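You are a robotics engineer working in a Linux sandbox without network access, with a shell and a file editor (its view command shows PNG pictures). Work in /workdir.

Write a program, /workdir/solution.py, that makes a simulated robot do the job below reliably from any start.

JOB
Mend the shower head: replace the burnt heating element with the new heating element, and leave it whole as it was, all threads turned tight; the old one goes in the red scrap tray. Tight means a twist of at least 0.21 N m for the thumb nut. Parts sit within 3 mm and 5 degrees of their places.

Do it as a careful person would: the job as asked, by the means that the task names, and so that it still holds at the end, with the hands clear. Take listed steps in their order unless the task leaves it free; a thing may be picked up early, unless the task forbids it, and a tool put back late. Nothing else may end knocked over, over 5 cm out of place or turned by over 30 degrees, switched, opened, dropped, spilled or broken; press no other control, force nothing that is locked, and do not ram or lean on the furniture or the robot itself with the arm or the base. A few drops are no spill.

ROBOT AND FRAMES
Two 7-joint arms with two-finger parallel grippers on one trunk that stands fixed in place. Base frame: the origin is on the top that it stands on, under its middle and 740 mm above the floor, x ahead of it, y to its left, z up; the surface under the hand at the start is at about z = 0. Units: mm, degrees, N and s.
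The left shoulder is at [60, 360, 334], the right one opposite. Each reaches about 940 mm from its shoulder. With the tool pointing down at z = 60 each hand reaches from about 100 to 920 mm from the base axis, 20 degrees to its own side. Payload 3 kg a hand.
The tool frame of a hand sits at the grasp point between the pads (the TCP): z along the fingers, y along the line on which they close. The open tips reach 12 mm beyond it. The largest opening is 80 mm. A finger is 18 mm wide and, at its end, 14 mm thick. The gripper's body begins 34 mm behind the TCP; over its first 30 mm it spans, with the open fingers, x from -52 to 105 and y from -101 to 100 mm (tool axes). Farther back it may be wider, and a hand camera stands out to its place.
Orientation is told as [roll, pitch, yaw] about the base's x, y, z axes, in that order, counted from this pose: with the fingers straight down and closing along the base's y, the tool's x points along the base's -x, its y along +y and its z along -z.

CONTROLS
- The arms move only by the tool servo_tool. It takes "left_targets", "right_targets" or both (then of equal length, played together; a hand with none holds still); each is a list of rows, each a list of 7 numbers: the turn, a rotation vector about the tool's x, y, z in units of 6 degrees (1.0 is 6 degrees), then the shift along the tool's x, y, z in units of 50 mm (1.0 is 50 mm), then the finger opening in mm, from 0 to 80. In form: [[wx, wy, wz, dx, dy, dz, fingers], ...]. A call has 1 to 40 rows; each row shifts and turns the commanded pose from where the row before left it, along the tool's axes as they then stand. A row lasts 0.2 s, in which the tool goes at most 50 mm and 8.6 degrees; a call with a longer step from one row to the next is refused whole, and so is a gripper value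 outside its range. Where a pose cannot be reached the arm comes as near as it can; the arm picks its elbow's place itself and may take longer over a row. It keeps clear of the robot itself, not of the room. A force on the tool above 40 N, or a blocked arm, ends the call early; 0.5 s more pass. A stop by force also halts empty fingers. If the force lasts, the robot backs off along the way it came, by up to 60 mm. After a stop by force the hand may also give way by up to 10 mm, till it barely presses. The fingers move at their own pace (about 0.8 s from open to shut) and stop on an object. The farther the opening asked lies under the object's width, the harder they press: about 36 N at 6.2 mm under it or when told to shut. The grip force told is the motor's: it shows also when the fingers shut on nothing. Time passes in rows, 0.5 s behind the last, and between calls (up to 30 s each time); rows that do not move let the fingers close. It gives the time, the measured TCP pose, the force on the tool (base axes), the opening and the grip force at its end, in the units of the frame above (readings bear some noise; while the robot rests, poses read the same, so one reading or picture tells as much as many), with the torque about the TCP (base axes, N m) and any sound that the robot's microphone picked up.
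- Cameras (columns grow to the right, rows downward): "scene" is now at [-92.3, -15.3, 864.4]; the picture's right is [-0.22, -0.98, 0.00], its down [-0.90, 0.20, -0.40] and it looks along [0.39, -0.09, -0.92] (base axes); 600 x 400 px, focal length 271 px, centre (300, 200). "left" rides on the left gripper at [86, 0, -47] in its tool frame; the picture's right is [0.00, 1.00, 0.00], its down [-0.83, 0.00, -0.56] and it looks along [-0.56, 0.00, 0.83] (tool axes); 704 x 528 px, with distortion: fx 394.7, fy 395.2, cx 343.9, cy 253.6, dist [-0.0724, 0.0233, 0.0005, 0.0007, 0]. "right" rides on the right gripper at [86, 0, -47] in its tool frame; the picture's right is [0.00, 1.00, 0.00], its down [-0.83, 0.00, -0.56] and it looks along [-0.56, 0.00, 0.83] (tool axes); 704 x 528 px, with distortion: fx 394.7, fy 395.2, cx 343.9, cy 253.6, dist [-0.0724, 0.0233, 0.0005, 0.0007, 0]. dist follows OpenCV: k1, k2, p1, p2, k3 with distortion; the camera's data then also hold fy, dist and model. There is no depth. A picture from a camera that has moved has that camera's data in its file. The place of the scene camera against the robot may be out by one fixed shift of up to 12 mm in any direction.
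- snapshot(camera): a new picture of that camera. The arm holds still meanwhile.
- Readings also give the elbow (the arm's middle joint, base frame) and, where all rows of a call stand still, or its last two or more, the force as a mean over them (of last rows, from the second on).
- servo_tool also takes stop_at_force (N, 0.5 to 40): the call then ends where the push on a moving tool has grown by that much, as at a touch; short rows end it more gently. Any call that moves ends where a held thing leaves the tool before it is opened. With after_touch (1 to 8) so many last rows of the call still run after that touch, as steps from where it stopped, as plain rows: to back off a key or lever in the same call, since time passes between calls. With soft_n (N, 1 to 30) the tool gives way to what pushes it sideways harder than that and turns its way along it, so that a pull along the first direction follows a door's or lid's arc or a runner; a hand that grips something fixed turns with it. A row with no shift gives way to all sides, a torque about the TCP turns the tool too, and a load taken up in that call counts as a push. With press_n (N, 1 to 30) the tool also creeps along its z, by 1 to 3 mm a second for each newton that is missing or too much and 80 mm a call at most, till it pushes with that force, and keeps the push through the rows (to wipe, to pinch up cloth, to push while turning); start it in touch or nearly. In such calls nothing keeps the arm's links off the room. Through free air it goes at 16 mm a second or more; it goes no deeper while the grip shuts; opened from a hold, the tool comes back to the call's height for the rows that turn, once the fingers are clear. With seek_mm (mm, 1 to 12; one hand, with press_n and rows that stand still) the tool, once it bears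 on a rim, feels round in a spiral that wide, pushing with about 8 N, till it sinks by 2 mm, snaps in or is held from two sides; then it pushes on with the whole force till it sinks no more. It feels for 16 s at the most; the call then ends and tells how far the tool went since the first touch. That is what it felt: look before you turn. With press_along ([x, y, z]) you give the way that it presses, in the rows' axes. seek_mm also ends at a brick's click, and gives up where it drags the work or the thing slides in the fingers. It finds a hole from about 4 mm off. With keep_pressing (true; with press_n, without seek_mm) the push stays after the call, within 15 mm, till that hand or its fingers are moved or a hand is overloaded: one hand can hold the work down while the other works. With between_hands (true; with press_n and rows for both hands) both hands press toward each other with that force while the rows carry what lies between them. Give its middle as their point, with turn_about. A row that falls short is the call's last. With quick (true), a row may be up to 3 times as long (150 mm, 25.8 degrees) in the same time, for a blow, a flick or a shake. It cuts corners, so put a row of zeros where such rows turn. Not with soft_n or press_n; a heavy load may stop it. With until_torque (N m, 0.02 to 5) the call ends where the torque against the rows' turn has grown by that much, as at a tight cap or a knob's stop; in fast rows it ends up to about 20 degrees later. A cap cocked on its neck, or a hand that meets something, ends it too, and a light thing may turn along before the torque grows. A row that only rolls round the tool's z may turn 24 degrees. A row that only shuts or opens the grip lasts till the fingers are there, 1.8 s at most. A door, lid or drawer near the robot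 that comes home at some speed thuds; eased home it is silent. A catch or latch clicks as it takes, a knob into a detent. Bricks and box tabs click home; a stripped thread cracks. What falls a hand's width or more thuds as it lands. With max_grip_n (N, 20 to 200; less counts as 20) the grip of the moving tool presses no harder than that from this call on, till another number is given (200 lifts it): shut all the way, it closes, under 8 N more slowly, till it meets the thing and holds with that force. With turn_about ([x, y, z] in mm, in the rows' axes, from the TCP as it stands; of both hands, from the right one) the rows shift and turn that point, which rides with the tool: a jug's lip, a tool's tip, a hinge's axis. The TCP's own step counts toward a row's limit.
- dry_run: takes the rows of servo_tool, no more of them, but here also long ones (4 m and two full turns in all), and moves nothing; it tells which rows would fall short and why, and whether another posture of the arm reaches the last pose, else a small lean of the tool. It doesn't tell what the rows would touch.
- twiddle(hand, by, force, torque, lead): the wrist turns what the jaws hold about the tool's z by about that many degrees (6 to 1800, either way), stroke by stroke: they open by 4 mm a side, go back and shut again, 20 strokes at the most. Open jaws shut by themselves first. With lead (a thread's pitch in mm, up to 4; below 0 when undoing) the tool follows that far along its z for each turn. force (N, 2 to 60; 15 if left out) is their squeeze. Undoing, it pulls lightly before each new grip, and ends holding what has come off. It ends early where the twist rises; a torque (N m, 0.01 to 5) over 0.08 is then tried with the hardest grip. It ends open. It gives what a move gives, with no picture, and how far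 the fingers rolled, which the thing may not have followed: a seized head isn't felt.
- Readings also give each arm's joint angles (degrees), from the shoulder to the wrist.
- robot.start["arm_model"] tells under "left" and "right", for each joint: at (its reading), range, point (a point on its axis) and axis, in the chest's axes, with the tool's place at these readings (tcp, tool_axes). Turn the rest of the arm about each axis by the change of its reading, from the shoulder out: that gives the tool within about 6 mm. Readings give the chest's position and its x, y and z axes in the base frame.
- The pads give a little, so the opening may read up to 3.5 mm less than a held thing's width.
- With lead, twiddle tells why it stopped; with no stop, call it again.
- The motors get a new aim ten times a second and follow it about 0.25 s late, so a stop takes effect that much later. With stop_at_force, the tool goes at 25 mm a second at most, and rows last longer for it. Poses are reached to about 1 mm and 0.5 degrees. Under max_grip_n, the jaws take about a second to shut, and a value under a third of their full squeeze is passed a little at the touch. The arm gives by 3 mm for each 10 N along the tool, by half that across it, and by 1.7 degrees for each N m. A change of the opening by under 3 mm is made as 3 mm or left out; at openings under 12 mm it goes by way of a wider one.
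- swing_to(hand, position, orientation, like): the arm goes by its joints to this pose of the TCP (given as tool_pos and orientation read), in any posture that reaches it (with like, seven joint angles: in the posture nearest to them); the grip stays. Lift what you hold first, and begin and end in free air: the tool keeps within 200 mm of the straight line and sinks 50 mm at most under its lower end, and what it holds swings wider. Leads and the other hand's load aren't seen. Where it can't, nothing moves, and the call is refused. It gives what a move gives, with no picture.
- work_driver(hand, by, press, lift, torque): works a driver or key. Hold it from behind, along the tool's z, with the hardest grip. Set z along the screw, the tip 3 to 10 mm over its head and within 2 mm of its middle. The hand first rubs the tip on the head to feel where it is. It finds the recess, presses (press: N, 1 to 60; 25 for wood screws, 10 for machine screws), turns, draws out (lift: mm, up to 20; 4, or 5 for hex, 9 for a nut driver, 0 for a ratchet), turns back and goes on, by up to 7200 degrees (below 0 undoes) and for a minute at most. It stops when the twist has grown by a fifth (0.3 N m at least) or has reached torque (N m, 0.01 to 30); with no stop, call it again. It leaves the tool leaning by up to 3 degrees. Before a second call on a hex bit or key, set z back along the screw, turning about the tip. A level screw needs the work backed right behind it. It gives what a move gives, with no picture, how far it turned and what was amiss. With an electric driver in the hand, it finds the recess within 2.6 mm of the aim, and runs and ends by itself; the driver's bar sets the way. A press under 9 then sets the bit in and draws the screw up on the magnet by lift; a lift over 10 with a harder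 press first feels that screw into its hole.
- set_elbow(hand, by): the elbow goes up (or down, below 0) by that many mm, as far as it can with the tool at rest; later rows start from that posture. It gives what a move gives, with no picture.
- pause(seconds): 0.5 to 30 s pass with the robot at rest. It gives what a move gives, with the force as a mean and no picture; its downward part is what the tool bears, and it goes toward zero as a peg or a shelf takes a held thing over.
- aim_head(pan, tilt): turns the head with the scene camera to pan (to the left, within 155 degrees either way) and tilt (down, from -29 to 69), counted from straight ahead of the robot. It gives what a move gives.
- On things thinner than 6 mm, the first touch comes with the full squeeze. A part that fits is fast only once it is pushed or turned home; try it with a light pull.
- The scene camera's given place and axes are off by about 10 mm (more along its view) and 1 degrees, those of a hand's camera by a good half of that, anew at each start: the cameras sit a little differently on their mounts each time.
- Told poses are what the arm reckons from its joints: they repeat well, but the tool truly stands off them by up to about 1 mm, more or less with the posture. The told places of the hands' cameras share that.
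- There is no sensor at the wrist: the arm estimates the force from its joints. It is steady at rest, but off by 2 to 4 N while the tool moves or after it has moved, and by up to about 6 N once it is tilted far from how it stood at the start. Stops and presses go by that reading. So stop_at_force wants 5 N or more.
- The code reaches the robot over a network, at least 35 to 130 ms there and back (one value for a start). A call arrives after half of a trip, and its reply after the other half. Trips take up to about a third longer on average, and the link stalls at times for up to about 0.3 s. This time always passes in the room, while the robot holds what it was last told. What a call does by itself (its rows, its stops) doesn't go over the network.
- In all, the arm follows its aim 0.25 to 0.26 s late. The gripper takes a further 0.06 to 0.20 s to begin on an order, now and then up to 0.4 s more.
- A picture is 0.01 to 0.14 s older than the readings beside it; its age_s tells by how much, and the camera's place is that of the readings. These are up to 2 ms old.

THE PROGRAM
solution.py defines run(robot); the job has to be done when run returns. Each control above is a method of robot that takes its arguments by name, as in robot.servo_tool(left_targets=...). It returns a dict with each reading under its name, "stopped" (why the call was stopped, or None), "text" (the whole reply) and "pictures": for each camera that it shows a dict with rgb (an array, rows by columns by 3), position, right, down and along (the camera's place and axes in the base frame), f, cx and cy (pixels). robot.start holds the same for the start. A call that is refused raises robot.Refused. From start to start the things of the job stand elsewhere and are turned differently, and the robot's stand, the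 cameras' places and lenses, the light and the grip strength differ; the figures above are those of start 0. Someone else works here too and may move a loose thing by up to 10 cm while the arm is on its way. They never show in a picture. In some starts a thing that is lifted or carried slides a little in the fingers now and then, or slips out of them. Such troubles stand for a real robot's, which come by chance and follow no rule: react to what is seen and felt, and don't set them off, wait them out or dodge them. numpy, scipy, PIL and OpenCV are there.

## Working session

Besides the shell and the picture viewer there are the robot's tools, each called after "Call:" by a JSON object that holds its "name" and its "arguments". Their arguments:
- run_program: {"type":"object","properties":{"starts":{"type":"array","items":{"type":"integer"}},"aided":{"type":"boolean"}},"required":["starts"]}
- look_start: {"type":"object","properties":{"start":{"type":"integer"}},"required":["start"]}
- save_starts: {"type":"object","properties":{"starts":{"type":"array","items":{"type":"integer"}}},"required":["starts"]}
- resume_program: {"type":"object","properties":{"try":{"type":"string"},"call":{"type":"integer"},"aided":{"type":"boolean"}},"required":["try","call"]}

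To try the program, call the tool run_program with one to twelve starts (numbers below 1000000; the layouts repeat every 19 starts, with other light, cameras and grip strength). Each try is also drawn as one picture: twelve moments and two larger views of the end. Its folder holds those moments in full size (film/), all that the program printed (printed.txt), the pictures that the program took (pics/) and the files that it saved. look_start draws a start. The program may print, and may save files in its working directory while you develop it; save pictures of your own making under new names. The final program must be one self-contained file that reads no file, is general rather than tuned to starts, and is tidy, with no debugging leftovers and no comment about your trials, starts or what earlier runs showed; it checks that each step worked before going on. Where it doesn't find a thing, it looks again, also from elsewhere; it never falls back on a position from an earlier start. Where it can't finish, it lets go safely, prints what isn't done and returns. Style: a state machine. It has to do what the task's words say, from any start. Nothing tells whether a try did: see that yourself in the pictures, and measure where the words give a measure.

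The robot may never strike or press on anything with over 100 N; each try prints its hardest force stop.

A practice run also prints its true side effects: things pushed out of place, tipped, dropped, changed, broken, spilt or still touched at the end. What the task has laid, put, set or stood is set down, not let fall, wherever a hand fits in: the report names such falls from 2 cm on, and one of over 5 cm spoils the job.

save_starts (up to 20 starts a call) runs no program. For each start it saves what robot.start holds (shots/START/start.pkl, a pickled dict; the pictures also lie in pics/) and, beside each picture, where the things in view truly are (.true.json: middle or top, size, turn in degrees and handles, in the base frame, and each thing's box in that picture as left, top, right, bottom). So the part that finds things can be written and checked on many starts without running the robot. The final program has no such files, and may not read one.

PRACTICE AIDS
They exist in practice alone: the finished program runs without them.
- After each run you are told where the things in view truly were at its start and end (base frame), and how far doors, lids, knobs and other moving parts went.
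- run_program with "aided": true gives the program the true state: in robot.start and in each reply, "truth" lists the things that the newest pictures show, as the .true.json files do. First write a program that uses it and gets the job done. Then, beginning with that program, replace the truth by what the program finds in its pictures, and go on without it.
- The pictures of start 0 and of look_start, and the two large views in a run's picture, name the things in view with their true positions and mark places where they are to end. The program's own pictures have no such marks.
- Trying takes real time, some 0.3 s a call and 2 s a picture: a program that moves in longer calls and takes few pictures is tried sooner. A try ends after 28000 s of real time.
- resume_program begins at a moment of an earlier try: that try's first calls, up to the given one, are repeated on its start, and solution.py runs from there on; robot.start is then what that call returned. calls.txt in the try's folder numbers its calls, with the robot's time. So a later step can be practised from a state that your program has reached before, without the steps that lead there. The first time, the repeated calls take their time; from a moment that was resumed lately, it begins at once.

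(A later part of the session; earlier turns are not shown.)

```bash
cd /workdir; cat src/e_plan.py
```

```text
# --------------------------------------------------------------------------- what is where, and how to move it

TILTS = (0.0, 18.0, 32.0, SLANT, -15.0, -25.0)   # the hand's tilts on the bench, in the order of preference
RIGHTING = ((-25.0, 50.0), (50.0, -25.0))        # from one to the other turns a part far enough to tip on to its next face


class Place(Enum):
    BENCH = auto()
    TRAY = auto()
    ROD = auto()
    ON_SPRAY_HEAD = auto()


@dataclass
class Move:
    """One part's way from where it is to a goal. `grasp` and `release` are the tool's poses."""
    part: Part
    goal: Place
    arm: Arm
    grasp: Pose
    release: Pose
    in_hand: Pose   # the part's pose in the tool's frame
    cost: float

    @property
    def put(self):
        """The part's pose when it is let go."""
        return self.release @ self.in_hand


def opening_for(part):
    return part.width + 17


def stands(pose):
    return pose.lean < 45


def grasp_point(part, pose, tilt):
    """Where the fingers take the part: high enough for their tips to clear what it rests on."""
    point = pose(part.hold * UP) if stands(pose) else pose(part.middle) + 5 * UP
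    tips = 12 * math.cos(math.radians(tilt)) + 9 * abs(math.sin(math.radians(tilt)))
    return point + max(0, part.bottom(pose) + tips + 1.5 - point[2]) * UP


def settled(part, pose, level):
    """The resting pose on that level into which the part tips from this pose."""
    top = pose.axes[:, 2] * (-1 if part.reversible and pose.lean > 90 else 1)
    lean = min(part.leans, key=lambda lean: abs(lean - math.degrees(math.acos(np.clip(top[2], -1, 1)))))
    return part.resting(pose(part.middle) * LEVEL + level * UP, lean, math.degrees(math.atan2(top[1], top[0])))


def alike(tool, other, apart):
    """Whether two tool poses put both ends of the gripper's body within that many mm of each other."""
    ends = [[0, -100, -80], [0, 100, -80]]
    return np.linalg.norm(tool(ends) - other(ends), axis=1).max() < apart


def distinct(stances, apart, most):
    """The first few of these (cost, tool pose) that are not alike."""
    chosen = []
    for cost, tool in stances:
        if not any(alike(tool, other, apart) for _, other in chosen):
            chosen.append((cost, tool))
        if len(chosen) == most:
            break
    return chosen


class World:
    """The things of the job, as last seen."""
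    MENDED = (ELEMENT, CHAMBER, RING, FILTER, SPRAY, NUT, CAP)

    def __init__(self, arms, bench, head, tray):
        self.arms, self.bench, self.head, self.tray = arms, bench, head, tray
        self.stack = (BURNT, *self.MENDED[1:])   # seated on the rod, from the bottom up
        self.loose = {}                          # the poses of the other parts

    def forget(self, part):
        self.stack = tuple(other for other in self.stack if other is not part)
        self.loose.pop(part, None)

    def missing(self):
        return [part for part in (BURNT, *self.MENDED) if part not in self.stack and part not in self.loose]

    def pose_of(self, part):
        return upright(*self.head[:2], part.seat) if part in self.stack else self.loose[part]

    def place_of(self, at):
        if math.dist(at[:2], self.head[:2]) < 12:
            return Place.ROD
        if math.dist(at[:2], self.head[:2]) < SPRAY.radius and at[2] > SPRAY.seat:
            return Place.ON_SPRAY_HEAD
        inside = np.all(np.abs(self.tray.inverse()(at)[:2]) < np.array(TRAY_SIZE) / 2)
        return Place.TRAY if inside else Place.BENCH

    def find(self, view, part, head, around, reach):
        """Sightings of the part near a point: on the bench, in the tray, on the spray head or on the rod."""
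        levels = [(around * LEVEL, reach)]
        if math.dist(around[:2], head[:2]) < reach:
            yield from sightings_on_rod(view, part, head)
            levels += [(head + (SPRAY.seat + NOZZLE_LEVEL) * UP, SPRAY.radius)] * (SPRAY in self.stack)
        others = [(pose(other.middle), other.radius) for other, pose in self.loose.items() if other is not part]
        for middle, radius in levels:
            spots = [spot - part.middle for spot in colour_spots(view, part, middle + part.middle, radius)]
            for spot in [spot for spot in spots if self.can_lie_at(spot, others)][:3]:
                yield from sightings_at(view, part, spot + TRAY_FLOOR * UP * (self.place_of(spot) is Place.TRAY))

    def can_lie_at(self, spot, others):
        if self.place_of(spot) is Place.ON_SPRAY_HEAD:
            return math.dist(spot[:2], self.head[:2]) > NUT.radius + 5
        taken = any(math.dist(spot[:2], at[:2]) < radius for at, radius in [*others, (self.head, BOWL_RADIUS)])
        return self.bench.is_open(spot) and not taken

    def next_to_fit(self):
        return next((part for part in self.MENDED if part not in self.stack), None)

    def tasks(self):
        """(part, goal) for what can be done next, the most pressing first. None is left when the job is done."""
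        def home(part):
            return Place.TRAY if part is BURNT else Place.BENCH

        tasks = [(part, home(part)) for part, pose in self.loose.items()
                 if self.place_of(pose(part.middle)) is not home(part) or not (stands(pose) or part is BURNT)]
        if BURNT in self.stack:
            return [*tasks, (self.stack[-1], home(self.stack[-1]))]
        part = self.next_to_fit()
        if part is None:
            return tasks
        if part not in dict(tasks):
            tasks.append((part, Place.ROD))
        near = sorted(self.loose, key=lambda other: math.dist(self.loose[other].at, self.loose[part].at))
        return tasks + [(other, Place.BENCH) for other in near[1:] if other is not BURNT
                        and math.dist(self.loose[other].at, self.loose[part].at) < other.radius + 130]

    def posts(self, but):
        """The loose parts as (place, radius, top)."""
        return [(pose(part.middle), np.linalg.norm((pose(part.corners) - pose(part.middle)) * LEVEL, axis=1).max(),
                 pose(part.corners)[:, 2].max()) for part, pose in self.loose.items() if part is not but]

    def skyline(self, part, place=Place.BENCH):
        """What the hand must keep clear of while it has this part at that place."""
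        posts = self.posts(but=part)
        if place is not Place.ROD:
            posts += [(self.head, BOWL_RADIUS, BOWL_RIM), (self.head, 8, ROD_TOP)]
            posts += [(self.head, radius, other.seat + height) for other in self.stack if other is not part
                      for radius, height in other.profile[2:]]
        level = SPRAY.seat + NOZZLE_LEVEL if place is Place.ON_SPRAY_HEAD else 0
        return self.bench.skyline(posts, None if place is Place.TRAY else self.tray, level)

    def stances(self, arm, part, skyline, points, tilt, yaws=None):
        """(cost, tool pose) for the tool at any of these points and yaws, the cheapest first."""
        if yaws is None:
            swivels = np.tile(np.arange(-135.0, 136, 15 if len(points) > 1 else 5), (len(points), 1))
        else:
            swivels = wrapped(np.array(yaws) - arm.bearing(points)[:, None])
        at, swivels = np.repeat(points, swivels.shape[1], axis=0), swivels.ravel()
        axes = tool_axes(np.column_stack([0 * swivels, tilt + 0 * swivels, arm.bearing(at) + swivels]))
        stretch = np.linalg.norm((at + axes @ WRIST - arm.shoulder) * LEVEL, axis=1)
        cost = 0.6 * np.abs(swivels) + 3 * np.maximum(np.abs(stretch - 540) - 150, 0)
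        cost += np.linalg.norm((at - self.head) * LEVEL, axis=1)
        within = (stretch > 300) & (stretch < 760) & (np.linalg.norm((at - arm.shoulder) * LEVEL, axis=1) > 200)
        order = [index for index in np.argsort(cost) if within[index] and abs(swivels[index]) < 150]
        stances = []
        for first in range(0, len(order), 200):
            some = order[first:first + 200]
            crowding = self.bench.crowding(skyline, hand_points(at[some], axes[some], opening_for(part), arm.shoulder))
            stances += [(cost[i] + 150 * c, Pose(at[i], axes[i])) for i, c in zip(some, crowding) if c < np.inf]
            if np.sum(crowding == 0) > 60:
                break
        return sorted(stances, key=lambda stance: stance[0])

    def grasps(self, arm, part, skyline, pose, tilts):
        """Stances for taking the part at the first of two tilts. A leaning part is taken across its axis,
        and so that a change to the second tilt raises its top."""
        yaws = None
        if 45 < pose.lean < 170:
            heading = math.degrees(math.atan2(pose.axes[1, 2], pose.axes[0, 2]))
            either_way = part.reversible or tilts[0] == tilts[1]
            yaws = [heading, heading + 180] if either_way else [heading + 180 * (tilts[1] > tilts[0])]
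        return self.stances(arm, part, skyline, grasp_point(part, pose, tilts[0])[None], tilts[0], yaws)

    def claim(self, part, feet, place=Place.BENCH):
        """Points that the part and the hand will take up at the best of these feet."""
        skyline = self.skyline(part, place)
        ways = [(cost, arm, tool) for arm in self.arms
                for cost, tool in self.stances(arm, part, skyline, feet + part.hold * UP, part.tilt)[:1]]
        if not ways:
            return np.empty((0, 3))
        _, arm, tool = min(ways, key=lambda way: way[0])
        hand = hand_points(tool.at[None], tool.axes[None], opening_for(part), arm.shoulder)[0]
        return np.vstack([hand, tool.at * LEVEL, tool.at * LEVEL + (part.radius + 10) * circle(12)])

    def free_places(self, part, claimed):
        """Bare places on the mat where the part stands clear of all that is there now and of the claimed points."""
        feet = level_grid(BENCH_MIDDLE, 200, 720, 20).reshape(-1, 3)
        feet = feet[self.bench.read(self.bench.elbow_room, feet) > part.radius + 22]
        others = [(self.head, 95), (self.tray.at, 60), *(post[:2] for post in self.posts(but=None)),
                  *((point, -10) for point in claimed[claimed[:, 2] < part.height + 15])]
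        for at, radius in others:
            feet = feet[np.linalg.norm((feet - at) * LEVEL, axis=1) > radius + part.radius + 45]
        return feet

    def parking_places(self, part):
        """Free places for the part: first those that leave room for the parts that are to be moved after it,
        which are harder to place, and then all."""
        later, claimed = copy(self), [np.empty((0, 3))]
        if BURNT in self.stack:
            later.stack = ()
        waiting = later.next_to_fit()
        if waiting in self.loose and waiting is not part:
            claimed.append(later.claim(waiting, self.loose[waiting].at[None]))
        for other in self.stack if BURNT in self.stack else ():
            if other is BURNT and part is not BURNT:
                claimed.append(later.claim(BURNT, self.tray(TRAY_FLOOR * UP)[None], Place.TRAY))
            elif other is not part:
                claimed.append(later.claim(other, later.free_places(other, np.vstack(claimed))))
            later.stack += (other,)
        return [self.free_places(part, np.vstack(claimed[:count])) for count in (len(claimed), 2, 1)]

    def feet_at(self, part, goal):
        if goal is Place.BENCH:
            return self.parking_places(part)
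        return [(self.head + part.seat * UP if goal is Place.ROD else self.tray(TRAY_FLOOR * UP))[None]]

    def releases(self, arm, part, skyline, feet, in_hand, tilt):
        """Stances at that tilt that bring the held part to rest on any of these feet."""
        held = Pose(np.zeros(3), tool_axes([0, tilt, 0])) @ in_hand
        return self.stances(arm, part, skyline, feet + max(-part.bottom(held), 13) * UP, tilt)

    def tilts_for(self, part, pose, goal):
        """Pairs of tilts, at the grasp and at the release, that bring the part to its goal."""
        if not stands(pose) and goal is not Place.TRAY:
            return RIGHTING
        at_rod = Place.ROD in (self.place_of(pose(part.middle)), goal)
        return [(tilt, tilt) for tilt in ([part.tilt] if at_rod else TILTS)]

    def ways(self, part, pose, goal, pairs, most):
        """Moves of the part from that pose to a goal with any of these pairs of tilts, the best first."""
        here, there = self.skyline(part, self.place_of(pose(part.middle))), self.skyline(part, goal)
        for feet in self.feet_at(part, goal):
            for tilts in pairs:
                moves = []
                for arm in self.arms:
                    grasps = distinct(self.grasps(arm, part, here, pose, tilts), 22, 10)
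                    if grasps:
                        releases = self.releases(arm, part, there, feet, grasps[0][1].inverse() @ pose, tilts[1])
                        moves += [Move(part, goal, arm, grasp, release, grasp.inverse() @ pose, first + second)
                                  for second, release in distinct(releases, 45, most) for first, grasp in grasps]
                yield from sorted(moves, key=lambda move: move.cost)

    def moves(self, part, goal):
        """Ways to bring the part to its goal; then ways to a place from which the hand can get on with it."""
        pose = self.pose_of(part)
        if stands(pose):
            pose = upright(*(pose(part.hold * UP) - part.hold * UP))
        elif part.width < 1.9 * part.radius:
            return   # overturned, it is too wide for the fingers
        onward = self.tilts_for(part, pose, goal)
        yield from self.ways(part, pose, goal, onward, 5)
        if self.place_of(pose.at) is not Place.ROD:
            skyline = self.skyline(part)
            for move in self.ways(part, pose, Place.BENCH, [(tilt, tilt) for tilt in TILTS], 20):
                if any(cost < 450 for arm in self.arms for tilts in onward
                       for cost, _ in self.grasps(arm, part, skyline, move.put, tilts)[:1]):
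                    yield move

    def escapes(self, move):
        """Ways to put down the part that is held on this move."""
        arm, part, skyline = move.arm, move.part, self.skyline(move.part)
        for feet in self.parking_places(part):
            releases = self.releases(arm, part, skyline, feet, move.in_hand, arm.polar(move.release)[4])
            for _, release in distinct(releases, 45, 10):
                yield replace(move, goal=Place.BENCH, release=release)

    def vantages(self, skyline, spot):
        """(arm, stops) that bring a hand's camera high over a spot or near it, the nearest first."""
        places = level_grid(spot * LEVEL + (TRAVEL + 25) * UP, 120, 120, 120).reshape(-1, 3)
        stances = [(math.dist(at[:2], spot[:2]) + abs(math.dist(at[:2], arm.shoulder[:2]) - 450) / 3, arm, at)
                   for arm in self.arms for at in places if math.dist(at[:2], arm.shoulder[:2]) > 250 and at[0] > 100]
        for _, arm, at in sorted(stances, key=lambda stance: stance[0]):
            yield arm, self.crossing(arm, skyline, arm.aim, arm.stance(at, 30))

    def crossing(self, arm, skyline, start, end, load=np.empty((0, 3))):
        """The poses between which the hand crosses from above `start` to above `end`, with points that it carries."""
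        height = min(start.at[2], end.at[2]) + 30 if len(load) else TRAVEL
        way = arm.between(at_height(start, height), at_height(end, height), np.linspace(0, 1, 30))
        at, axes = np.array([pose.at for pose in way]), np.array([pose.axes for pose in way])
        points = [hand_points(at, axes, 65, arm.shoulder), at[:, None] + load @ axes.transpose(0, 2, 1)]
        height += max(0, self.bench.headroom(skyline, np.concatenate(points, axis=1)))
        return [at_height(start, max(height, start.at[2])), at_height(end, max(height, end.at[2]))]

    def carrying(self, move, skyline, start):
        """The crossing of a move, from `start` on."""
        load = move.in_hand(np.vstack([move.part.corners, np.zeros(3)]))
        return self.crossing(move.arm, skyline, start, move.release, load)
```

```bash
cd /workdir; cat src/f_job.py src/z_debug.py
```

```text
# --------------------------------------------------------------------------- the job

HOVER = 75.0          # the hand looks at a part from this far above its grasp
NUT_GRIP = 28.0       # N; the jaws slip round the nut before they can harm its thread
NUT_TWIST = 0.33      # N m, with a margin over TIGHT for the error of the reading
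PATIENCE = 12         # moves and searches for one part, or setbacks in all, before the job is given up


class State(Enum):
    SURVEY = auto()
    CALIBRATE = auto()
    MAP = auto()
    LOOK_ROUND = auto()
    SEARCH = auto()
    CHOOSE = auto()
    APPROACH = auto()
    GRASP = auto()
    UNSCREW = auto()
    CARRY = auto()
    SET_DOWN = auto()
    FIT = auto()
    SCREW = auto()
    PRESS = auto()
    LET_GO = auto()
    BACK_OFF = auto()
    FINISH = auto()
    GIVE_UP = auto()
    END = auto()


class Job:
    """The state machine. Each state is a method that returns the next state."""

    def __init__(self, robot):
        self.robot = robot
        self.arms = [Arm(robot, 'left'), Arm(robot, 'right')]
        self.scene_mount = np.zeros(6)
        self.rough_head = None
        self.world = None
        self.move = None            # the move under way
        self.barred = []            # (arm, tool pose) at which an arm has been blocked
        self.efforts = Counter()    # moves and searches for each part
        self.troubles = []

    def run(self):
        state = State.SURVEY
        while state is not State.END:
            try:
                state = getattr(self, state.name.lower())()
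            except Dropped:
                state = self.setback('it slipped out of the fingers', State.BACK_OFF)
            except (Blocked, self.robot.Refused) as error:
                if self.move:
                    arm = self.move.arm
                    self.barred.append((arm, self.move.release if arm.holding else self.move.grasp))
                state = self.setback(error, State.BACK_OFF)

    def setback(self, what, then):
        self.troubles.append(f'{self.move.part.name}: {what}' if self.move else str(what))
        print(self.troubles[-1])
        return then if len(self.troubles) <= PATIENCE else State.GIVE_UP

    def rest(self):
        for arm in self.arms:
            arm.rest()

    def overview(self):
        """A picture of the whole bench, with the arms out of the way."""
        self.rest()
        return View(self.robot.snapshot(camera='scene')['pictures']['scene'], self.scene_mount)

    def survey(self):
        """Find the shower head."""
        self.scene_mount = np.zeros(6)
        self.robot.aim_head(pan=(0, 20, -20)[len(self.troubles) % 3], tilt=65)
        self.rough_head = find_head(self.overview())
        if self.rough_head is None:
            return self.setback('the shower head is not to be seen', State.SURVEY)
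        return State.CALIBRATE

    def calibrate(self):
        """Let each hand's camera measure the spray head from several sides."""
        for arm in self.arms:
            self.rest()
            arm.mount, arm.head, sightings = np.zeros(6), None, []
            guess = upright(*self.rough_head[:2], SPRAY.seat)
            for tilt, swivel in ((0, -125), (SLANT, -35), (SLANT, 35), (0, 125), (0, 60), (SLANT, 0), (0, -60)):
                stance = arm.stance(guess.at * LEVEL + (TRAVEL + 10) * UP, tilt, swivel)
                if len(sightings) < 4 and arm.can_reach(stance):
                    arm.go(stance)
                    view = arm.look()
                    found = find_nozzles(view, guess, 15 if sightings else 39)
                    if found:
                        sightings.append((view, *found))
                        guess = upright(*found[0].at[:2], SPRAY.seat)
            if len(sightings) >= 2:
                arm.mount, arm.head = calibrate(sightings)
        if all(arm.head is None for arm in self.arms):
            return self.setback('the hands cannot make out the spray head', State.SURVEY)
        return State.MAP

    def map(self):
        """Find the tray, the new element and the free room on the bench."""
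        arms = [arm for arm in self.arms if arm.head is not None]
        head = np.mean([arm.head for arm in arms], axis=0)
        view = self.overview()
        self.scene_mount[3:] = (head - self.rough_head) @ view.told.axes
        view.remount(self.scene_mount)
        tray = find_tray(view, BENCH_MIDDLE, 600)
        if tray is None:
            return self.setback('the scrap tray is not to be seen', State.SURVEY)
        element = find_standing(view, ELEMENT, 600)
        loose = [(tray.at, 70)] + ([(element.at, ELEMENT.radius)] if element else [])
        self.world = World(arms, Bench(view, head, loose, [arm.shoulder for arm in self.arms]), head, tray)
        if element:
            self.world.loose[ELEMENT] = element
        return State.CHOOSE

    def look_round(self):
        """See whether the tray and the loose parts are still where they were."""
        self.move = None
        view, world = self.overview(), self.world
        world.tray = find_tray(view, BENCH_MIDDLE, 600) or world.tray
        for part, pose in list(world.loose.items()):
            if is_bare(view, pose(part.middle), part.radius + 8):
                print(f'The {part.name} has been moved.')
                world.forget(part)
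        return State.CHOOSE

    def search(self):
        """Look for a missing part with a hand's camera: where the scene camera shows its colour, at the head,
        and then all over the bench."""
        world, part = self.world, self.world.missing()[0]
        self.efforts[part] += 1
        hints = [spot for spot in colour_spots(self.overview(), part, BENCH_MIDDLE + part.middle, 650)
                 if world.can_lie_at(spot, [post[:2] for post in world.posts(but=part)])]
        skyline = world.skyline(part)
        for spot in [*hints[:2], world.head, *level_grid(BENCH_MIDDLE, 120, 500, 240).reshape(-1, 3)]:
            for arm, stops in world.vantages(skyline, spot):
                for other in self.arms:
                    if other is not arm:
                        other.rest()
                if arm.can_reach(*stops):
                    arm.go(*stops)
                    pose = best_pose(world.find(arm.look(), part, arm.head, spot, 220))
                    if pose:
                        world.loose[part] = pose
                        return State.CHOOSE
                    break
        return self.setback(f'the {part.name} is not to be found', State.GIVE_UP)

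    def choose(self):
        """Pick the next part, and an arm and a way for it."""
        self.move = None
        self.rest()
        world = self.world
        if max(self.efforts.values(), default=0) > PATIENCE:
            return self.setback(f'the {self.efforts.most_common(1)[0][0].name} does not go to its place', State.GIVE_UP)
        if world.missing():
            return State.SEARCH
        tasks = world.tasks()
        if not tasks:
            return State.FINISH
        for part, goal in tasks:
            self.move = self.first_in_reach(part, world.moves(part, goal))
            if self.move:
                self.efforts[part] += 1
                return State.APPROACH
        then = State.LOOK_ROUND if self.barred else State.GIVE_UP
        self.barred = []
        return self.setback(f'no hand can get at the {tasks[0][0].name}', then)

    def first_in_reach(self, part, moves):
        """The first of these moves that the arm can make from where it is, or None."""
        world, barred = self.world, list(self.barred)
        skyline = world.skyline(part)
        for move in moves:
            arm = move.arm
            ends = [move.release] if arm.holding else [move.grasp, move.release]
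            if any(other is arm and alike(end, tool, 15) for other, tool in barred for end in ends):
                continue
            there = [] if arm.holding else [*world.crossing(arm, skyline, arm.aim, move.grasp), move.grasp]
            if arm.can_reach(*there, *world.carrying(move, skyline, [arm.aim, *there][-1]), move.release):
                return move
            barred.append((arm, move.grasp if there and not arm.can_reach(*there) else move.release))
        return None

    def see(self, arm, part, expected):
        """The part's pose at or near the one expected, or None."""
        view = arm.look()
        spread = (1, 1, 2, 1, 1, 0) if self.world.place_of(expected.at) is Place.ROD else (3, 3, 0, 0, 0, 10)
        there = sighting(view, part, expected, 3 * spread[0], spread)
        return best_pose([replace(there, score=there.score + 0.1), *self.world.find(view, part, arm.head, expected.at, 110)])

    def approach(self):
        """Go above the part and see where exactly it is."""
        move, world = self.move, self.world
        arm, part = move.arm, move.part
        arm.opening = opening_for(part)
        expected = world.pose_of(part)
        if part in world.stack:
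            move.grasp = move.grasp.shifted(arm.head - world.head)
        hover = move.grasp.shifted(HOVER * UP)
        arm.go(*world.crossing(arm, world.skyline(part), arm.aim, hover), hover)
        if part in world.stack:
            return State.GRASP
        pose = self.see(arm, part, expected)
        world.forget(part)
        if pose is None:
            return self.setback('it is not where it was', State.LOOK_ROUND)
        world.loose[part] = pose
        if stands(pose) and stands(expected):
            change = upright(*(pose(part.hold * UP) - expected(part.hold * UP)))
        else:
            change = pose @ expected.inverse()
        if not alike(change @ move.grasp, move.grasp, 8 if stands(pose) else 15) or change.lean > 10:
            return State.CHOOSE
        move.grasp = change @ move.grasp
        return State.GRASP

    def grasp(self):
        arm, part, grasp = self.move.arm, self.move.part, self.move.grasp
        if arm.feel(grasp.shifted(10 * UP), force=10, step=4) > 3 or arm.feel(grasp, force=10) > 3:
            raise Blocked('the fingers met something on the way down')
        arm.grip(part)
        self.world.forget(part)
        on_thread = part is NUT and self.world.place_of(grasp.at) is Place.ROD
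        return State.UNSCREW if on_thread else State.CARRY

    def regrip_nut(self, arm, swivel, force):
        """Open, roll the wrist back to that swivel and take the nut again."""
        arm.open(NUT.width + 12)
        arm.roll(arm.polar(arm.aim)[5] - swivel)
        height = np.clip(arm.aim.at[2], NUT.seat + NUT.hold, THREAD_START + NUT.hold)
        arm.go(arm.stance(arm.head * LEVEL + height * UP, 0, swivel))
        arm.grip(NUT, force)
        arm.head = arm.head + 0.3 * (arm.pose.at - arm.head) * LEVEL   # the nut draws the jaws to the true axis

    def unscrew(self):
        """Undo the nut stroke by stroke, till a light pull lifts it."""
        arm = self.move.arm
        for _ in range(16):
            self.regrip_nut(arm, -STROKE / 2, 200)
            arm.roll(-STROKE, sink=-THREAD_PITCH * STROKE / 360)
            if arm.aim.at[2] - NUT.hold > THREAD_START - 1:
                held = arm.aim
                if arm.feel(held.shifted(6 * UP), force=9) > -2 and not arm.reply['stopped']:
                    return State.CARRY
                arm.slide(held, pace=4)
        raise Blocked('it does not come off its thread')

    def carry(self):
        """Lift the part clear and bring it over its goal."""
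        move, arm = self.move, self.move.arm
        if move.goal is Place.ROD:
            move.release = move.release.shifted(arm.head - self.world.head)
        arm.slide(arm.aim.shifted(12 * UP), pace=4)
        on_rod = self.world.place_of(arm.aim.at) is Place.ROD
        start = Pose(arm.aim.at, move.grasp.axes) if move.part is NUT and on_rod else arm.aim
        above, over = self.world.carrying(move, self.world.skyline(move.part), start)
        arm.go(Pose(above.at, arm.aim.axes), above, pace=25)
        arm.go(over, pace=35)
        return State.FIT if move.goal is Place.ROD else State.SET_DOWN

    def set_down(self):
        """Lower the part till it touches."""
        arm, release = self.move.arm, self.move.release
        if arm.feel(release.shifted(15 * UP), force=8, step=4) > 3:
            raise Blocked('something is in the way')
        arm.feel(release.shifted(-12 * UP))
        return State.LET_GO

    def fit(self):
        """Thread the part on the rod and bring it down to its seat."""
        arm, part = self.move.arm, self.move.part
        seat = THREAD_START if part is NUT else part.seat
        home = self.move.release.shifted((seat - part.seat) * UP)
        arm.go(home.shifted((ROD_TOP + 8 - seat) * UP), pace=10)
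        for width in (4, 4, 4, 7, 7, 7):
            if arm.feel(home.shifted(-8 * UP)) < 8 + 6:
                return {NUT: State.SCREW, CAP: State.PRESS}.get(part, State.LET_GO)
            stuck = arm.pose.at[2]
            arm.seek(width)
            if arm.pose.at[2] < stuck - 3:
                home = home.shifted(0.7 * (arm.pose.at - home.at) * LEVEL)
            arm.slide(at_height(home, arm.pose.at[2] + 2), pace=3)
        arm.go(home.shifted((ROD_TOP + 12 - seat) * UP), pace=10)
        raise Blocked('it does not go down the rod')

    def screw(self):
        """Run the nut down its thread, and tighten it."""
        arm = self.move.arm
        for _ in range(16):
            self.regrip_nut(arm, STROKE / 2, NUT_GRIP)
            ran_on = arm.roll(STROKE, sink=THREAD_PITCH * STROKE / 360, until_torque=0.35)
            if (not ran_on or arm.aim.at[2] < NUT.seat + NUT.hold) and self.tighten(arm):
                return State.LET_GO
        raise Blocked('it does not come tight')

    def tighten(self, arm):
        """Turn the nut in small steps; True once it has been felt to resist with NUT_TWIST."""
        arm.open(NUT.width + 12)
        arm.roll(arm.polar(arm.aim)[5] - 60)
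        arm.roll(15, step=5)
        idle = arm.reads('ft_torque')[2]     # the wrist's own drag in this direction
        arm.grip(NUT, NUT_GRIP)
        for _ in range(20):
            arm.roll(3)
            if arm.reads('ft_torque')[2] - idle > NUT_TWIST:
                return True
        return False

    def press(self):
        """Press the cap, harder each time, till it snaps on."""
        arm = self.move.arm
        touch = arm.pose
        for force in (16, 24, 33):
            if not arm.snapped:
                arm.slide(touch.shifted(UP), pace=3)
                arm.feel(touch.shifted(-14 * UP), force=force, step=0.7)
        if not arm.snapped:
            raise Blocked('it does not snap on')
        return State.LET_GO

    def let_go(self):
        """Open, rise, and see that the part is where it was put."""
        move, world = self.move, self.world
        arm, part = move.arm, move.part
        arm.open(opening_for(part))
        arm.go(arm.aim.shifted(HOVER * UP), pace=20)
        pose = self.see(arm, part, settled(part, move.put, move.put.at[2] if move.goal is Place.ROD else
                                           TRAY_FLOOR * (move.goal is Place.TRAY)))
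        if pose is None:
            return self.setback('it is not where it was put', State.LOOK_ROUND)
        if move.goal is Place.ROD and math.dist(pose.at, move.put.at) < 4 and pose.lean < 5:
            world.stack += (part,)
        else:
            world.loose[part] = pose
        return State.LOOK_ROUND

    def back_off(self):
        """After a mishap: take what the hand holds to a free place, or else let go where it is."""
        if self.world is None:
            return State.SURVEY
        move = self.move
        if move and move.arm.holding:
            arm = move.arm
            threaded = self.world.place_of(arm.pose.at) is Place.ROD and (arm.pose @ move.in_hand).at[2] < ROD_TOP
            escape = None if threaded else self.first_in_reach(move.part, self.world.escapes(move))
            if escape:
                self.move = escape
                return State.CARRY
        self.release()
        return State.LOOK_ROUND

    def release(self):
        """Lower what a hand holds till it rests on something, and open."""
        if self.move:
            arm = self.move.arm
            if arm.holding:
                arm.feel(at_height(arm.aim, 10))
            arm.open(opening_for(self.move.part))

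    def finish(self):
        print('The shower head is mended, and the burnt element lies in the scrap tray.')
        return State.END

    def give_up(self):
        for step in (self.release, self.rest):
            try:
                step()
            except (Dropped, Blocked, self.robot.Refused) as error:
                print(f'While letting go: {error}')
        print(f'Given up: {self.troubles[-1]}.')
        if self.world is None or BURNT in self.world.stack:
            print('Not done: the burnt element is still in the shower head.')
        if self.world:
            print('Not in the head:', ', '.join(part.name for part in World.MENDED if part not in self.world.stack))
        return State.END


def run(robot):
    Job(robot).run()


# ------------------------------------------------------------------ DEBUG (not part of the final file)
import pickle as _pk, builtins as _bi, traceback as _tb
np.set_printoptions(suppress=True, linewidth=200, precision=1)
_LOG = open('log.txt', 'w')
_D = dict(clock=0.0, n=0, calls=0, truth={}, job=None, rd={})
def log(*a): _bi.print('%6.1f #%d' % (_D['clock'], _D['calls']), *a, file=_LOG, flush=True)
def print(*a): log('PRINT', *a); _bi.print('%.0f' % _D['clock'], *a)
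class _Spy:
    def __init__(s, robot): s._r = robot; s.start = robot.start; s.Refused = robot.Refused
    def __getattr__(s, name):
        def call(**k):
            _D['calls'] += 1
            try: rep = getattr(s._r, name)(**k)
            except s.Refused as e: log('REFUSED', name, str(e)[:200]); raise
            _D['clock'] = rep.get('clock', _D['clock'])
            extra = ' / '.join(l for l in rep['text'].split('\n') if not l.startswith(('left_', 'right_', 'clock', 'chest', 'head pan')) and 'joints allow' not in l and 'stops so far' not in l and 'as much as was asked' not in l)[:160]
            if name == 'servo_tool':
                h = 'left' if 'left_targets' in k else 'right'; _D['rd'] = {a: b for a, b in rep.items() if a not in ('pictures', 'text', 'truth')}
                opts = {a: b for a, b in k.items() if 'targets' not in a and a != 'press_along'}
                log('   ', h[0], len(k[h + '_targets']), opts or '', 'p', rep[h + '_tool_pos'], 'o', rep[h + '_orientation'], 'F', rep[h + '_wrist_force'], 'Tz', rep[h + '_ft_torque'][2], 'gap', rep[h + '_finger_gap'], extra)
            elif name == 'swing_to':
                h = k['hand']; log('    swing', h[0], rep[h + '_tool_pos'], rep[h + '_joint angles'], extra)
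            elif name == 'dry_run':
                if 'every row is in reach' not in rep['text']: log('    dry', list(k)[0][0], extra)
            elif name == 'snapshot':
                _D['n'] += 1; cam = k['camera']; job = _D['job']
                t = rep.get('truth') or []
                if isinstance(t, dict): t = t.get('things', t)
                _D['truth'] = {x['name']: x for x in t}
                mount = job.scene_mount if cam == 'scene' else job.arms[cam == 'right'].mount
                pic = dict(rep['pictures'][cam]); pic['rgb'] = cv2.imencode('.png', np.asarray(pic['rgb']))[1]
                name_ = 'my%03d_%s_%s_%s' % (_D['n'], cam, _D.get('state'), job.part.name.replace(' ', '-') if job.part else '')
                _pk.dump(dict(pic=pic, truth=t, rd=_D['rd'], mount=np.array(mount), heads=[a.head for a in job.arms]), open(name_ + '.pkl', 'wb'))
                log('    snap', name_)
            return rep
        return call
def _true(part):
    names = {ELEMENT: 'heating element', CORE: 'heating chamber'}
    t = _D['truth'].get(names.get(part, part.name))
    return t and 'TRUE %s foot %s tilt %s' % (t['centre'], t['foot_top_z'][0], t['tilt'])
def _state(name):
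    f = getattr(Job, name)
    def g(self):
        _D['state'] = name; _D['job'] = self; log(name.upper(), self.part.name if self.part else '')
        nxt = f(self)
        if name == 'choose' and nxt is State.APPROACH:
            m = self.move; log('  move', m.part.name, m.goal.name, m.arm.side, m.grasp.at, m.arm.polar(m.grasp)[4:], '->', m.release.at, m.arm.polar(m.release)[4:], 'cost %d' % m.cost)
        if name == 'calibrate': log('  cal', self.rough_head, [(a.mount.round(2).tolist(), a.head) for a in self.arms])
        return nxt
    setattr(Job, name, g)
for _s in State:
    if _s is not State.END: _state(_s.name.lower())
def _spy(name, fmt):
    f = globals()[name]
    def g(*a, **k):
        out = f(*a, **k); log('  ', name, fmt(a, out)); return out
    globals()[name] = g
_spy('fit_edges', lambda a, o: '%s %s lean %.1f share %.2f %s' % (a[1].name, o[0].at, o[0].lean, o[1], _true(a[1])))
_spy('find_nozzles', lambda a, o: o and '%s lean %.2f n %d' % (o[0].at, o[0].lean, len(o[1])))
Job.note = lambda self, *a: None
def run(robot):
    try: Job(_Spy(robot)).run()
    except Exception: print(_tb.format_exc()[-900:])
```

```bash
cd /workdir; cat dev/lg dev/lib.py dev/t5.py dev/t9.py dev/t11.py dev/sub.py; ls runs | tail -20; ls runs/031_start3 | head -30; head -20 runs/031_start3/calls.txt; cat shots/0/pics/000_scene.true.json | head -50
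```

```text
#!/bin/sh
# lg run start from to : log lines between two clock times
awk -v a=$3 -v b=$4 '$1+0>=a && $1+0<=b' /workdir/runs/$1_start$2/log.txt | grep -v "snap my" | sed -e 's/heating chamber with seal ring/core/; s/new heating element/element/; s/stop_at_force/saf/; s/the commanded pose is now the measured one//; s/  */ /g; s/, /,/g' | cut -c1-${5:-210}
import glob, pickle, os, numpy as np, cv2
np.set_printoptions(suppress=True, linewidth=160, precision=2)
for f in sorted(glob.glob('/workdir/src/[a-y]_*.py')): exec(compile(open(f).read(), f, 'exec'))
def ld(f, mount=None):
    f = sorted(glob.glob(f))[0]; d = pickle.load(open(f, 'rb'))
    if d['pic']['rgb'].ndim < 3: d['pic']['rgb'] = cv2.imdecode(d['pic']['rgb'], 1)
    if mount is None: mount = d['mount'] if 'mount' in d else M0['left' if '_left_' in f else 'right']
    v = View(d['pic'], mount); v.T = {t['name']: t for t in d['truth'] or []}; v.rd = d['rd']; v.f = f; v.heads = d.get('heads')
    return v
M0 = {'left': np.array([-0.06,0.27,0.39,-4.19,1.91,-0.98]), 'right': np.array([-0.31,0.19,-0.06,-5.26,2.2,-5.82])}
def draw(v, items, size=380, pad=1.5, text=''):
    part, pose = items[0]
    c = v.pixels(pose(part.height / 2 * UP)); r = max(12, pad * max(part.radius, part.height/2) * v.focal[0] / np.linalg.norm(pose(part.height / 2 * UP) - v.camera.at))
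    s = size / (2 * r); A = np.array([[s, 0, size / 2 - s * c[0]], [0, s, size / 2 - s * c[1]]])
    im = cv2.warpAffine(np.ascontiguousarray(v.rgb[:, :, ::-1]), A, (size, size), flags=cv2.INTER_CUBIC)
    for k, (part, pose) in enumerate(items):
        for p in drawn_edges(v, part, pose)[1]:
            cv2.circle(im, tuple(int(a) for a in (A @ [p[0], p[1], 1]) * 4), 5, [(255, 0, 255), (0, 255, 255)][k % 2], -1, cv2.LINE_AA, 2)
    if v.rgb.shape[1] == 704: im = cv2.rotate(im, cv2.ROTATE_180)
    cv2.putText(im, text, (3, 14), 0, 0.45, (255, 255, 0))
    return im
def sheet(ims, cols, name='a'):
    ims = list(ims)
    while len(ims) % cols: ims.append(np.zeros_like(ims[0]))
    cv2.imwrite('/workdir/view/%s.png' % name, np.vstack([np.hstack(ims[i:i + cols]) for i in range(0, len(ims), cols)]))
exec(open('dev/lib.py').read())
import json,time,types,sys
ims=[]
for k in range(19):
    st=pickle.load(open('shots/%d/start.pkl'%k,'rb')); v=View(st['pictures']['scene']); t0=time.time()
    tr={t['name']:t for t in json.load(open('shots/%d/pics/000_scene.true.json'%k))['things']}
    rb=types.SimpleNamespace(start=st); arms=[Arm(rb,'left'),Arm(rb,'right')]
    for a in arms: a.resting=True
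    H=np.array(tr['spray head']['centre'])*[1,1,0]
    v.camera=v.camera.shifted(H-find_head(v))
    el,sh=find_standing(v,ELEMENT,BENCH_MIDDLE,450); tray=find_tray(v,BENCH_MIDDLE,550)
    b=Bench(v,H,[(el.at,18),(tray.at,70)],[a.shoulder for a in arms])
    w=World(arms,b,H,tray); w.loose[ELEMENT]=el; out=[]
    im=np.dstack([np.clip(b.furniture+b.robot,0,255),np.clip(b.elbow_room*4,0,90),v.colour_at('mat',b.GRID)*40]).astype(np.uint8)[::-1,::-1].copy()
    px=lambda p:(int((800-p[1])/4),int((800-p[0])/4))
    cv2.circle(im,px(el.at),4,(0,255,255),-1); cv2.circle(im,px(tray.at),13,(0,0,255),-1)
    while (task:=w.next_task()) and len(out)<16:
        part,goal=task; m=next(w.moves(part,goal),None)
        if not m: out.append('NONE '+part.name); break
        for a in arms: a.resting=a is not m.arm
        h=w.crossing(m.arm,m.grasp,m.release,part)[0].at[2]-part.hold-186
        out.append('%s%s%s %d%s'%(m.arm.side[0].upper(),part.name.split()[-1][:2],'*'*(m.goal is not goal),m.cost,' +%d'%h if h>1 else ''))
        w.forget(part)
        if m.goal is Place.ROD: w.stack.append(part)
        else: w.loose[part]=upright(*(m.release.at-part.hold*UP)); cv2.circle(im,px(m.release.at),int(part.radius/4),(255,255,255),-1)
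        t=m.grasp if part is ELEMENT else m.release
        if goal is not Place.ROD or part is ELEMENT: cv2.line(im,px(t.at),px(t(WRIST if part.tilt else 60*RIM[0])),(255,0,255) if m.arm.side=='left' else (255,255,0))
    print(k,*out,round(time.time()-t0,1),sep='|')
    ims.append(im)
sheet(ims,4)
exec(open('dev/lib.py').read())
import sys,time
P={p.name.replace(' ','-'):p for p in (CAP,NUT,SPRAY,FILTER,RING,CHAMBER,BURNT,ELEMENT)}; P['heating-chamber-with-seal-ring']=CHAMBER
N={ELEMENT:'heating element'}
parts=[p for p in (CAP,NUT,SPRAY,FILTER,RING,CHAMBER,BURNT,ELEMENT) if any(k in p.name for k in sys.argv[2].split(','))]
ims=[]; seen=set()
for f in sorted(glob.glob(sys.argv[1])):
    if '_scene_' in f or 'calib' in f: continue
    v=None
    for part in parts:
        v=v or ld(f); t=v.T.get(N.get(part,part.name))
        if not t: continue
        c=np.array(t['centre']); H=v.heads[0]
        if math.dist(c[:2],H[:2])<8 or (t['foot_top_z'][0]>5 and not 130<t['foot_top_z'][0]<140): continue
        if not v.inside(v.pixels(c+part.radius*circle(8))).all(): continue
        key=(f.split('/')[1],part.name,tuple(c//4))
        if key in seen and len(sys.argv)<4: continue
        seen.add(key)
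        level=138.5 if c[2]>100 else 4 if part is BURNT else 0
        t0=time.time(); S=[]
        for spot in colour_spots(v,part,c*LEVEL+(level+part.height/2)*UP,60)[:2]:
            S+=list(sightings_at(v,part,spot*LEVEL+level*UP))
        if not S: print(f[5:30],part.name,'NO SPOT',c); continue
        b=max(S,key=lambda s:s.score); ok=abs(b.pose.lean-t['tilt'])<15 or (len(part.leans)==2 and abs(b.pose.lean+t['tilt']-180)<15)
        err=math.dist(b.pose(part.middle)[:2],c[:2])
        print(f[5:22],part.name[-6:],'d%d'%math.dist(v.camera.at,c),'true',t['tilt'],'err %.1f'%err,'' if ok and err<3 else 'WRONG',' '.join('%d:%.2f(%.2f %.2f)'%(round(s.pose.lean),s.score,s.share,s.within-s.outside) for s in S[:len(part.leans)]),'%.1fs'%(time.time()-t0))
        ims.append(draw(v,[(part,b.pose)],size=200,pad=1.8,text='%s %d/%d %.2f'%(f[9:22],t['tilt'],round(b.pose.lean),b.score)))
sheet(ims[:42],7)
exec(open('dev/lib.py').read())
import json
for k in sorted(glob.glob('shots/*'),key=lambda s:int(s[6:])):
    st=pickle.load(open(k+'/start.pkl','rb')); v=View(st['pictures']['scene'])
    tr={t['name']:t for t in json.load(open(k+'/pics/000_scene.true.json'))['things']}
    H=np.array(tr['spray head']['centre'])*[1,1,0]; h=find_head(v)
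    if h is None: print(k,'no head'); continue
    v.camera=v.camera.shifted(H-h); E=np.array(tr['heating element']['centre']) if 'heating element' in tr else np.zeros(3)
    S=[sighting(v,ELEMENT,upright(*s[:2]),12,(3,3,0,0,0,0)) for s in colour_spots(v,ELEMENT,BENCH_MIDDLE+ELEMENT.middle,600)[:8]]
    S.sort(key=lambda s:-s.score)
    print(k,'head err %.0f'%math.dist(h,H),' '.join('d%d %.2f(%.2f %.2f %.2f)'%(math.dist(s.pose.at[:2],E[:2]),s.score,s.share,s.within,s.outside) for s in S[:3]))
def sub(f, a, b):
    f = '/workdir/' + f; s = open(f).read(); assert s.count(a) == 1, (f, a, s.count(a)); open(f, 'w').write(s.replace(a, b))
031_start2
031_start3
031_start4
031_start5
031_start6
031_start7
031_start8
031_start9
032_start0
032_start1
032_start12
032_start13
032_start14
032_start15
032_start16
032_start2
032_start3
032_start5
032_start8
032_start9
calls.txt
film
film.png
log.txt
my001_scene_survey_.pkl
my002_left_calibrate_.pkl
my003_left_calibrate_.pkl
my004_left_calibrate_.pkl
my005_left_calibrate_.pkl
my006_right_calibrate_.pkl
my007_right_calibrate_.pkl
my008_right_calibrate_.pkl
my009_right_calibrate_.pkl
my010_scene_calibrate_.pkl
my011_right_approach_end-cap.pkl
my012_right_let_go_end-cap.pkl
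my013_right_approach_thumb-nut.pkl
my014_right_search_thumb-nut.pkl
my015_scene_search_thumb-nut.pkl
my016_right_search_thumb-nut.pkl
my017_right_search_thumb-nut.pkl
my018_right_search_thumb-nut.pkl
my019_right_approach_spray-head.pkl
my020_right_let_go_spray-head.pkl
my021_right_approach_filter-screen.pkl
my022_right_let_go_filter-screen.pkl
my023_left_approach_heating-chamber-with-seal-ring.pkl
my024_left_let_go_heating-chamber-with-seal-ring.pkl
my025_left_approach_burnt-heating-element.pkl
my026_left_let_go_burnt-heating-element.pkl
1 1.1 s aim_head
2 1.2 s dry_run
3 3.8 s servo_tool
4 4.6 s swing_to
5 4.7 s dry_run
6 7.3 s servo_tool
7 8.3 s swing_to
8 8.4 s snapshot
9 8.7 s dry_run
10 14.4 s servo_tool
11 14.5 s snapshot
12 14.8 s dry_run
13 18.4 s servo_tool
14 18.5 s snapshot
15 18.7 s dry_run
16 21.4 s servo_tool
17 21.5 s snapshot
18 21.7 s dry_run
19 25.3 s servo_tool
20 25.4 s snapshot
{"time_s": 0.0, "things": [{"name": "heating element", "centre": [227.0, 206.0, 21.0], "size": [35.0, 35.0, 42.0], "yaw": -1.0, "tilt": 0, "foot_top_z": [0.0, 42.0], "box": [201, 224, 215, 238]}, {"name": "spray head", "centre": [270.0, 40.0, 120.0], "size": [112.0, 112.0, 64.0], "yaw": -90.0, "tilt": 0, "foot_top_z": [88.0, 152.0], "box": [233, 178, 272, 217]}, {"name": "thumb nut", "centre": [270.0, 40.0, 158.0], "size": [32.0, 32.0, 12.0], "yaw": -90.0, "tilt": 0, "foot_top_z": [152.0, 164.0], "box": [245, 185, 256, 196]}, {"name": "end cap", "centre": [270.0, 40.0, 175.0], "size": [20.0, 20.0, 18.0], "yaw": -90.0, "tilt": 0, "foot_top_z": [166.0, 184.0], "box": [246, 184, 254, 192]}, {"name": "scrap", "top": [320.0, -260.0, 4.0], "size": [114.0, 94.0], "yaw": -90.0}, {"name": "washer tin", "centre": [640.0, 500.0, 159.0], "size": [58.0, 58.0, 85.0], "yaw": -90.0, "tilt": 0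, "foot_top_z": [116.0, 201.0], "box": [73, 102, 109, 133]}, {"name": "putty tin", "centre": [640.0, -480.0, 146.0], "size": [64.0, 64.0, 60.0], "yaw": -90.0, "tilt": 0, "foot_top_z": [116.0, 176.0], "box": [367, 61, 389, 87]}, {"name": "shower leaflet", "centre": [619.0, 53.0, 133.0], "size": [420.0, 193.0, 265.0], "yaw": -91.0, "tilt": 0, "foot_top_z": [0.0, 265.0], "box": [152, 52, 297, 159]}]}
```

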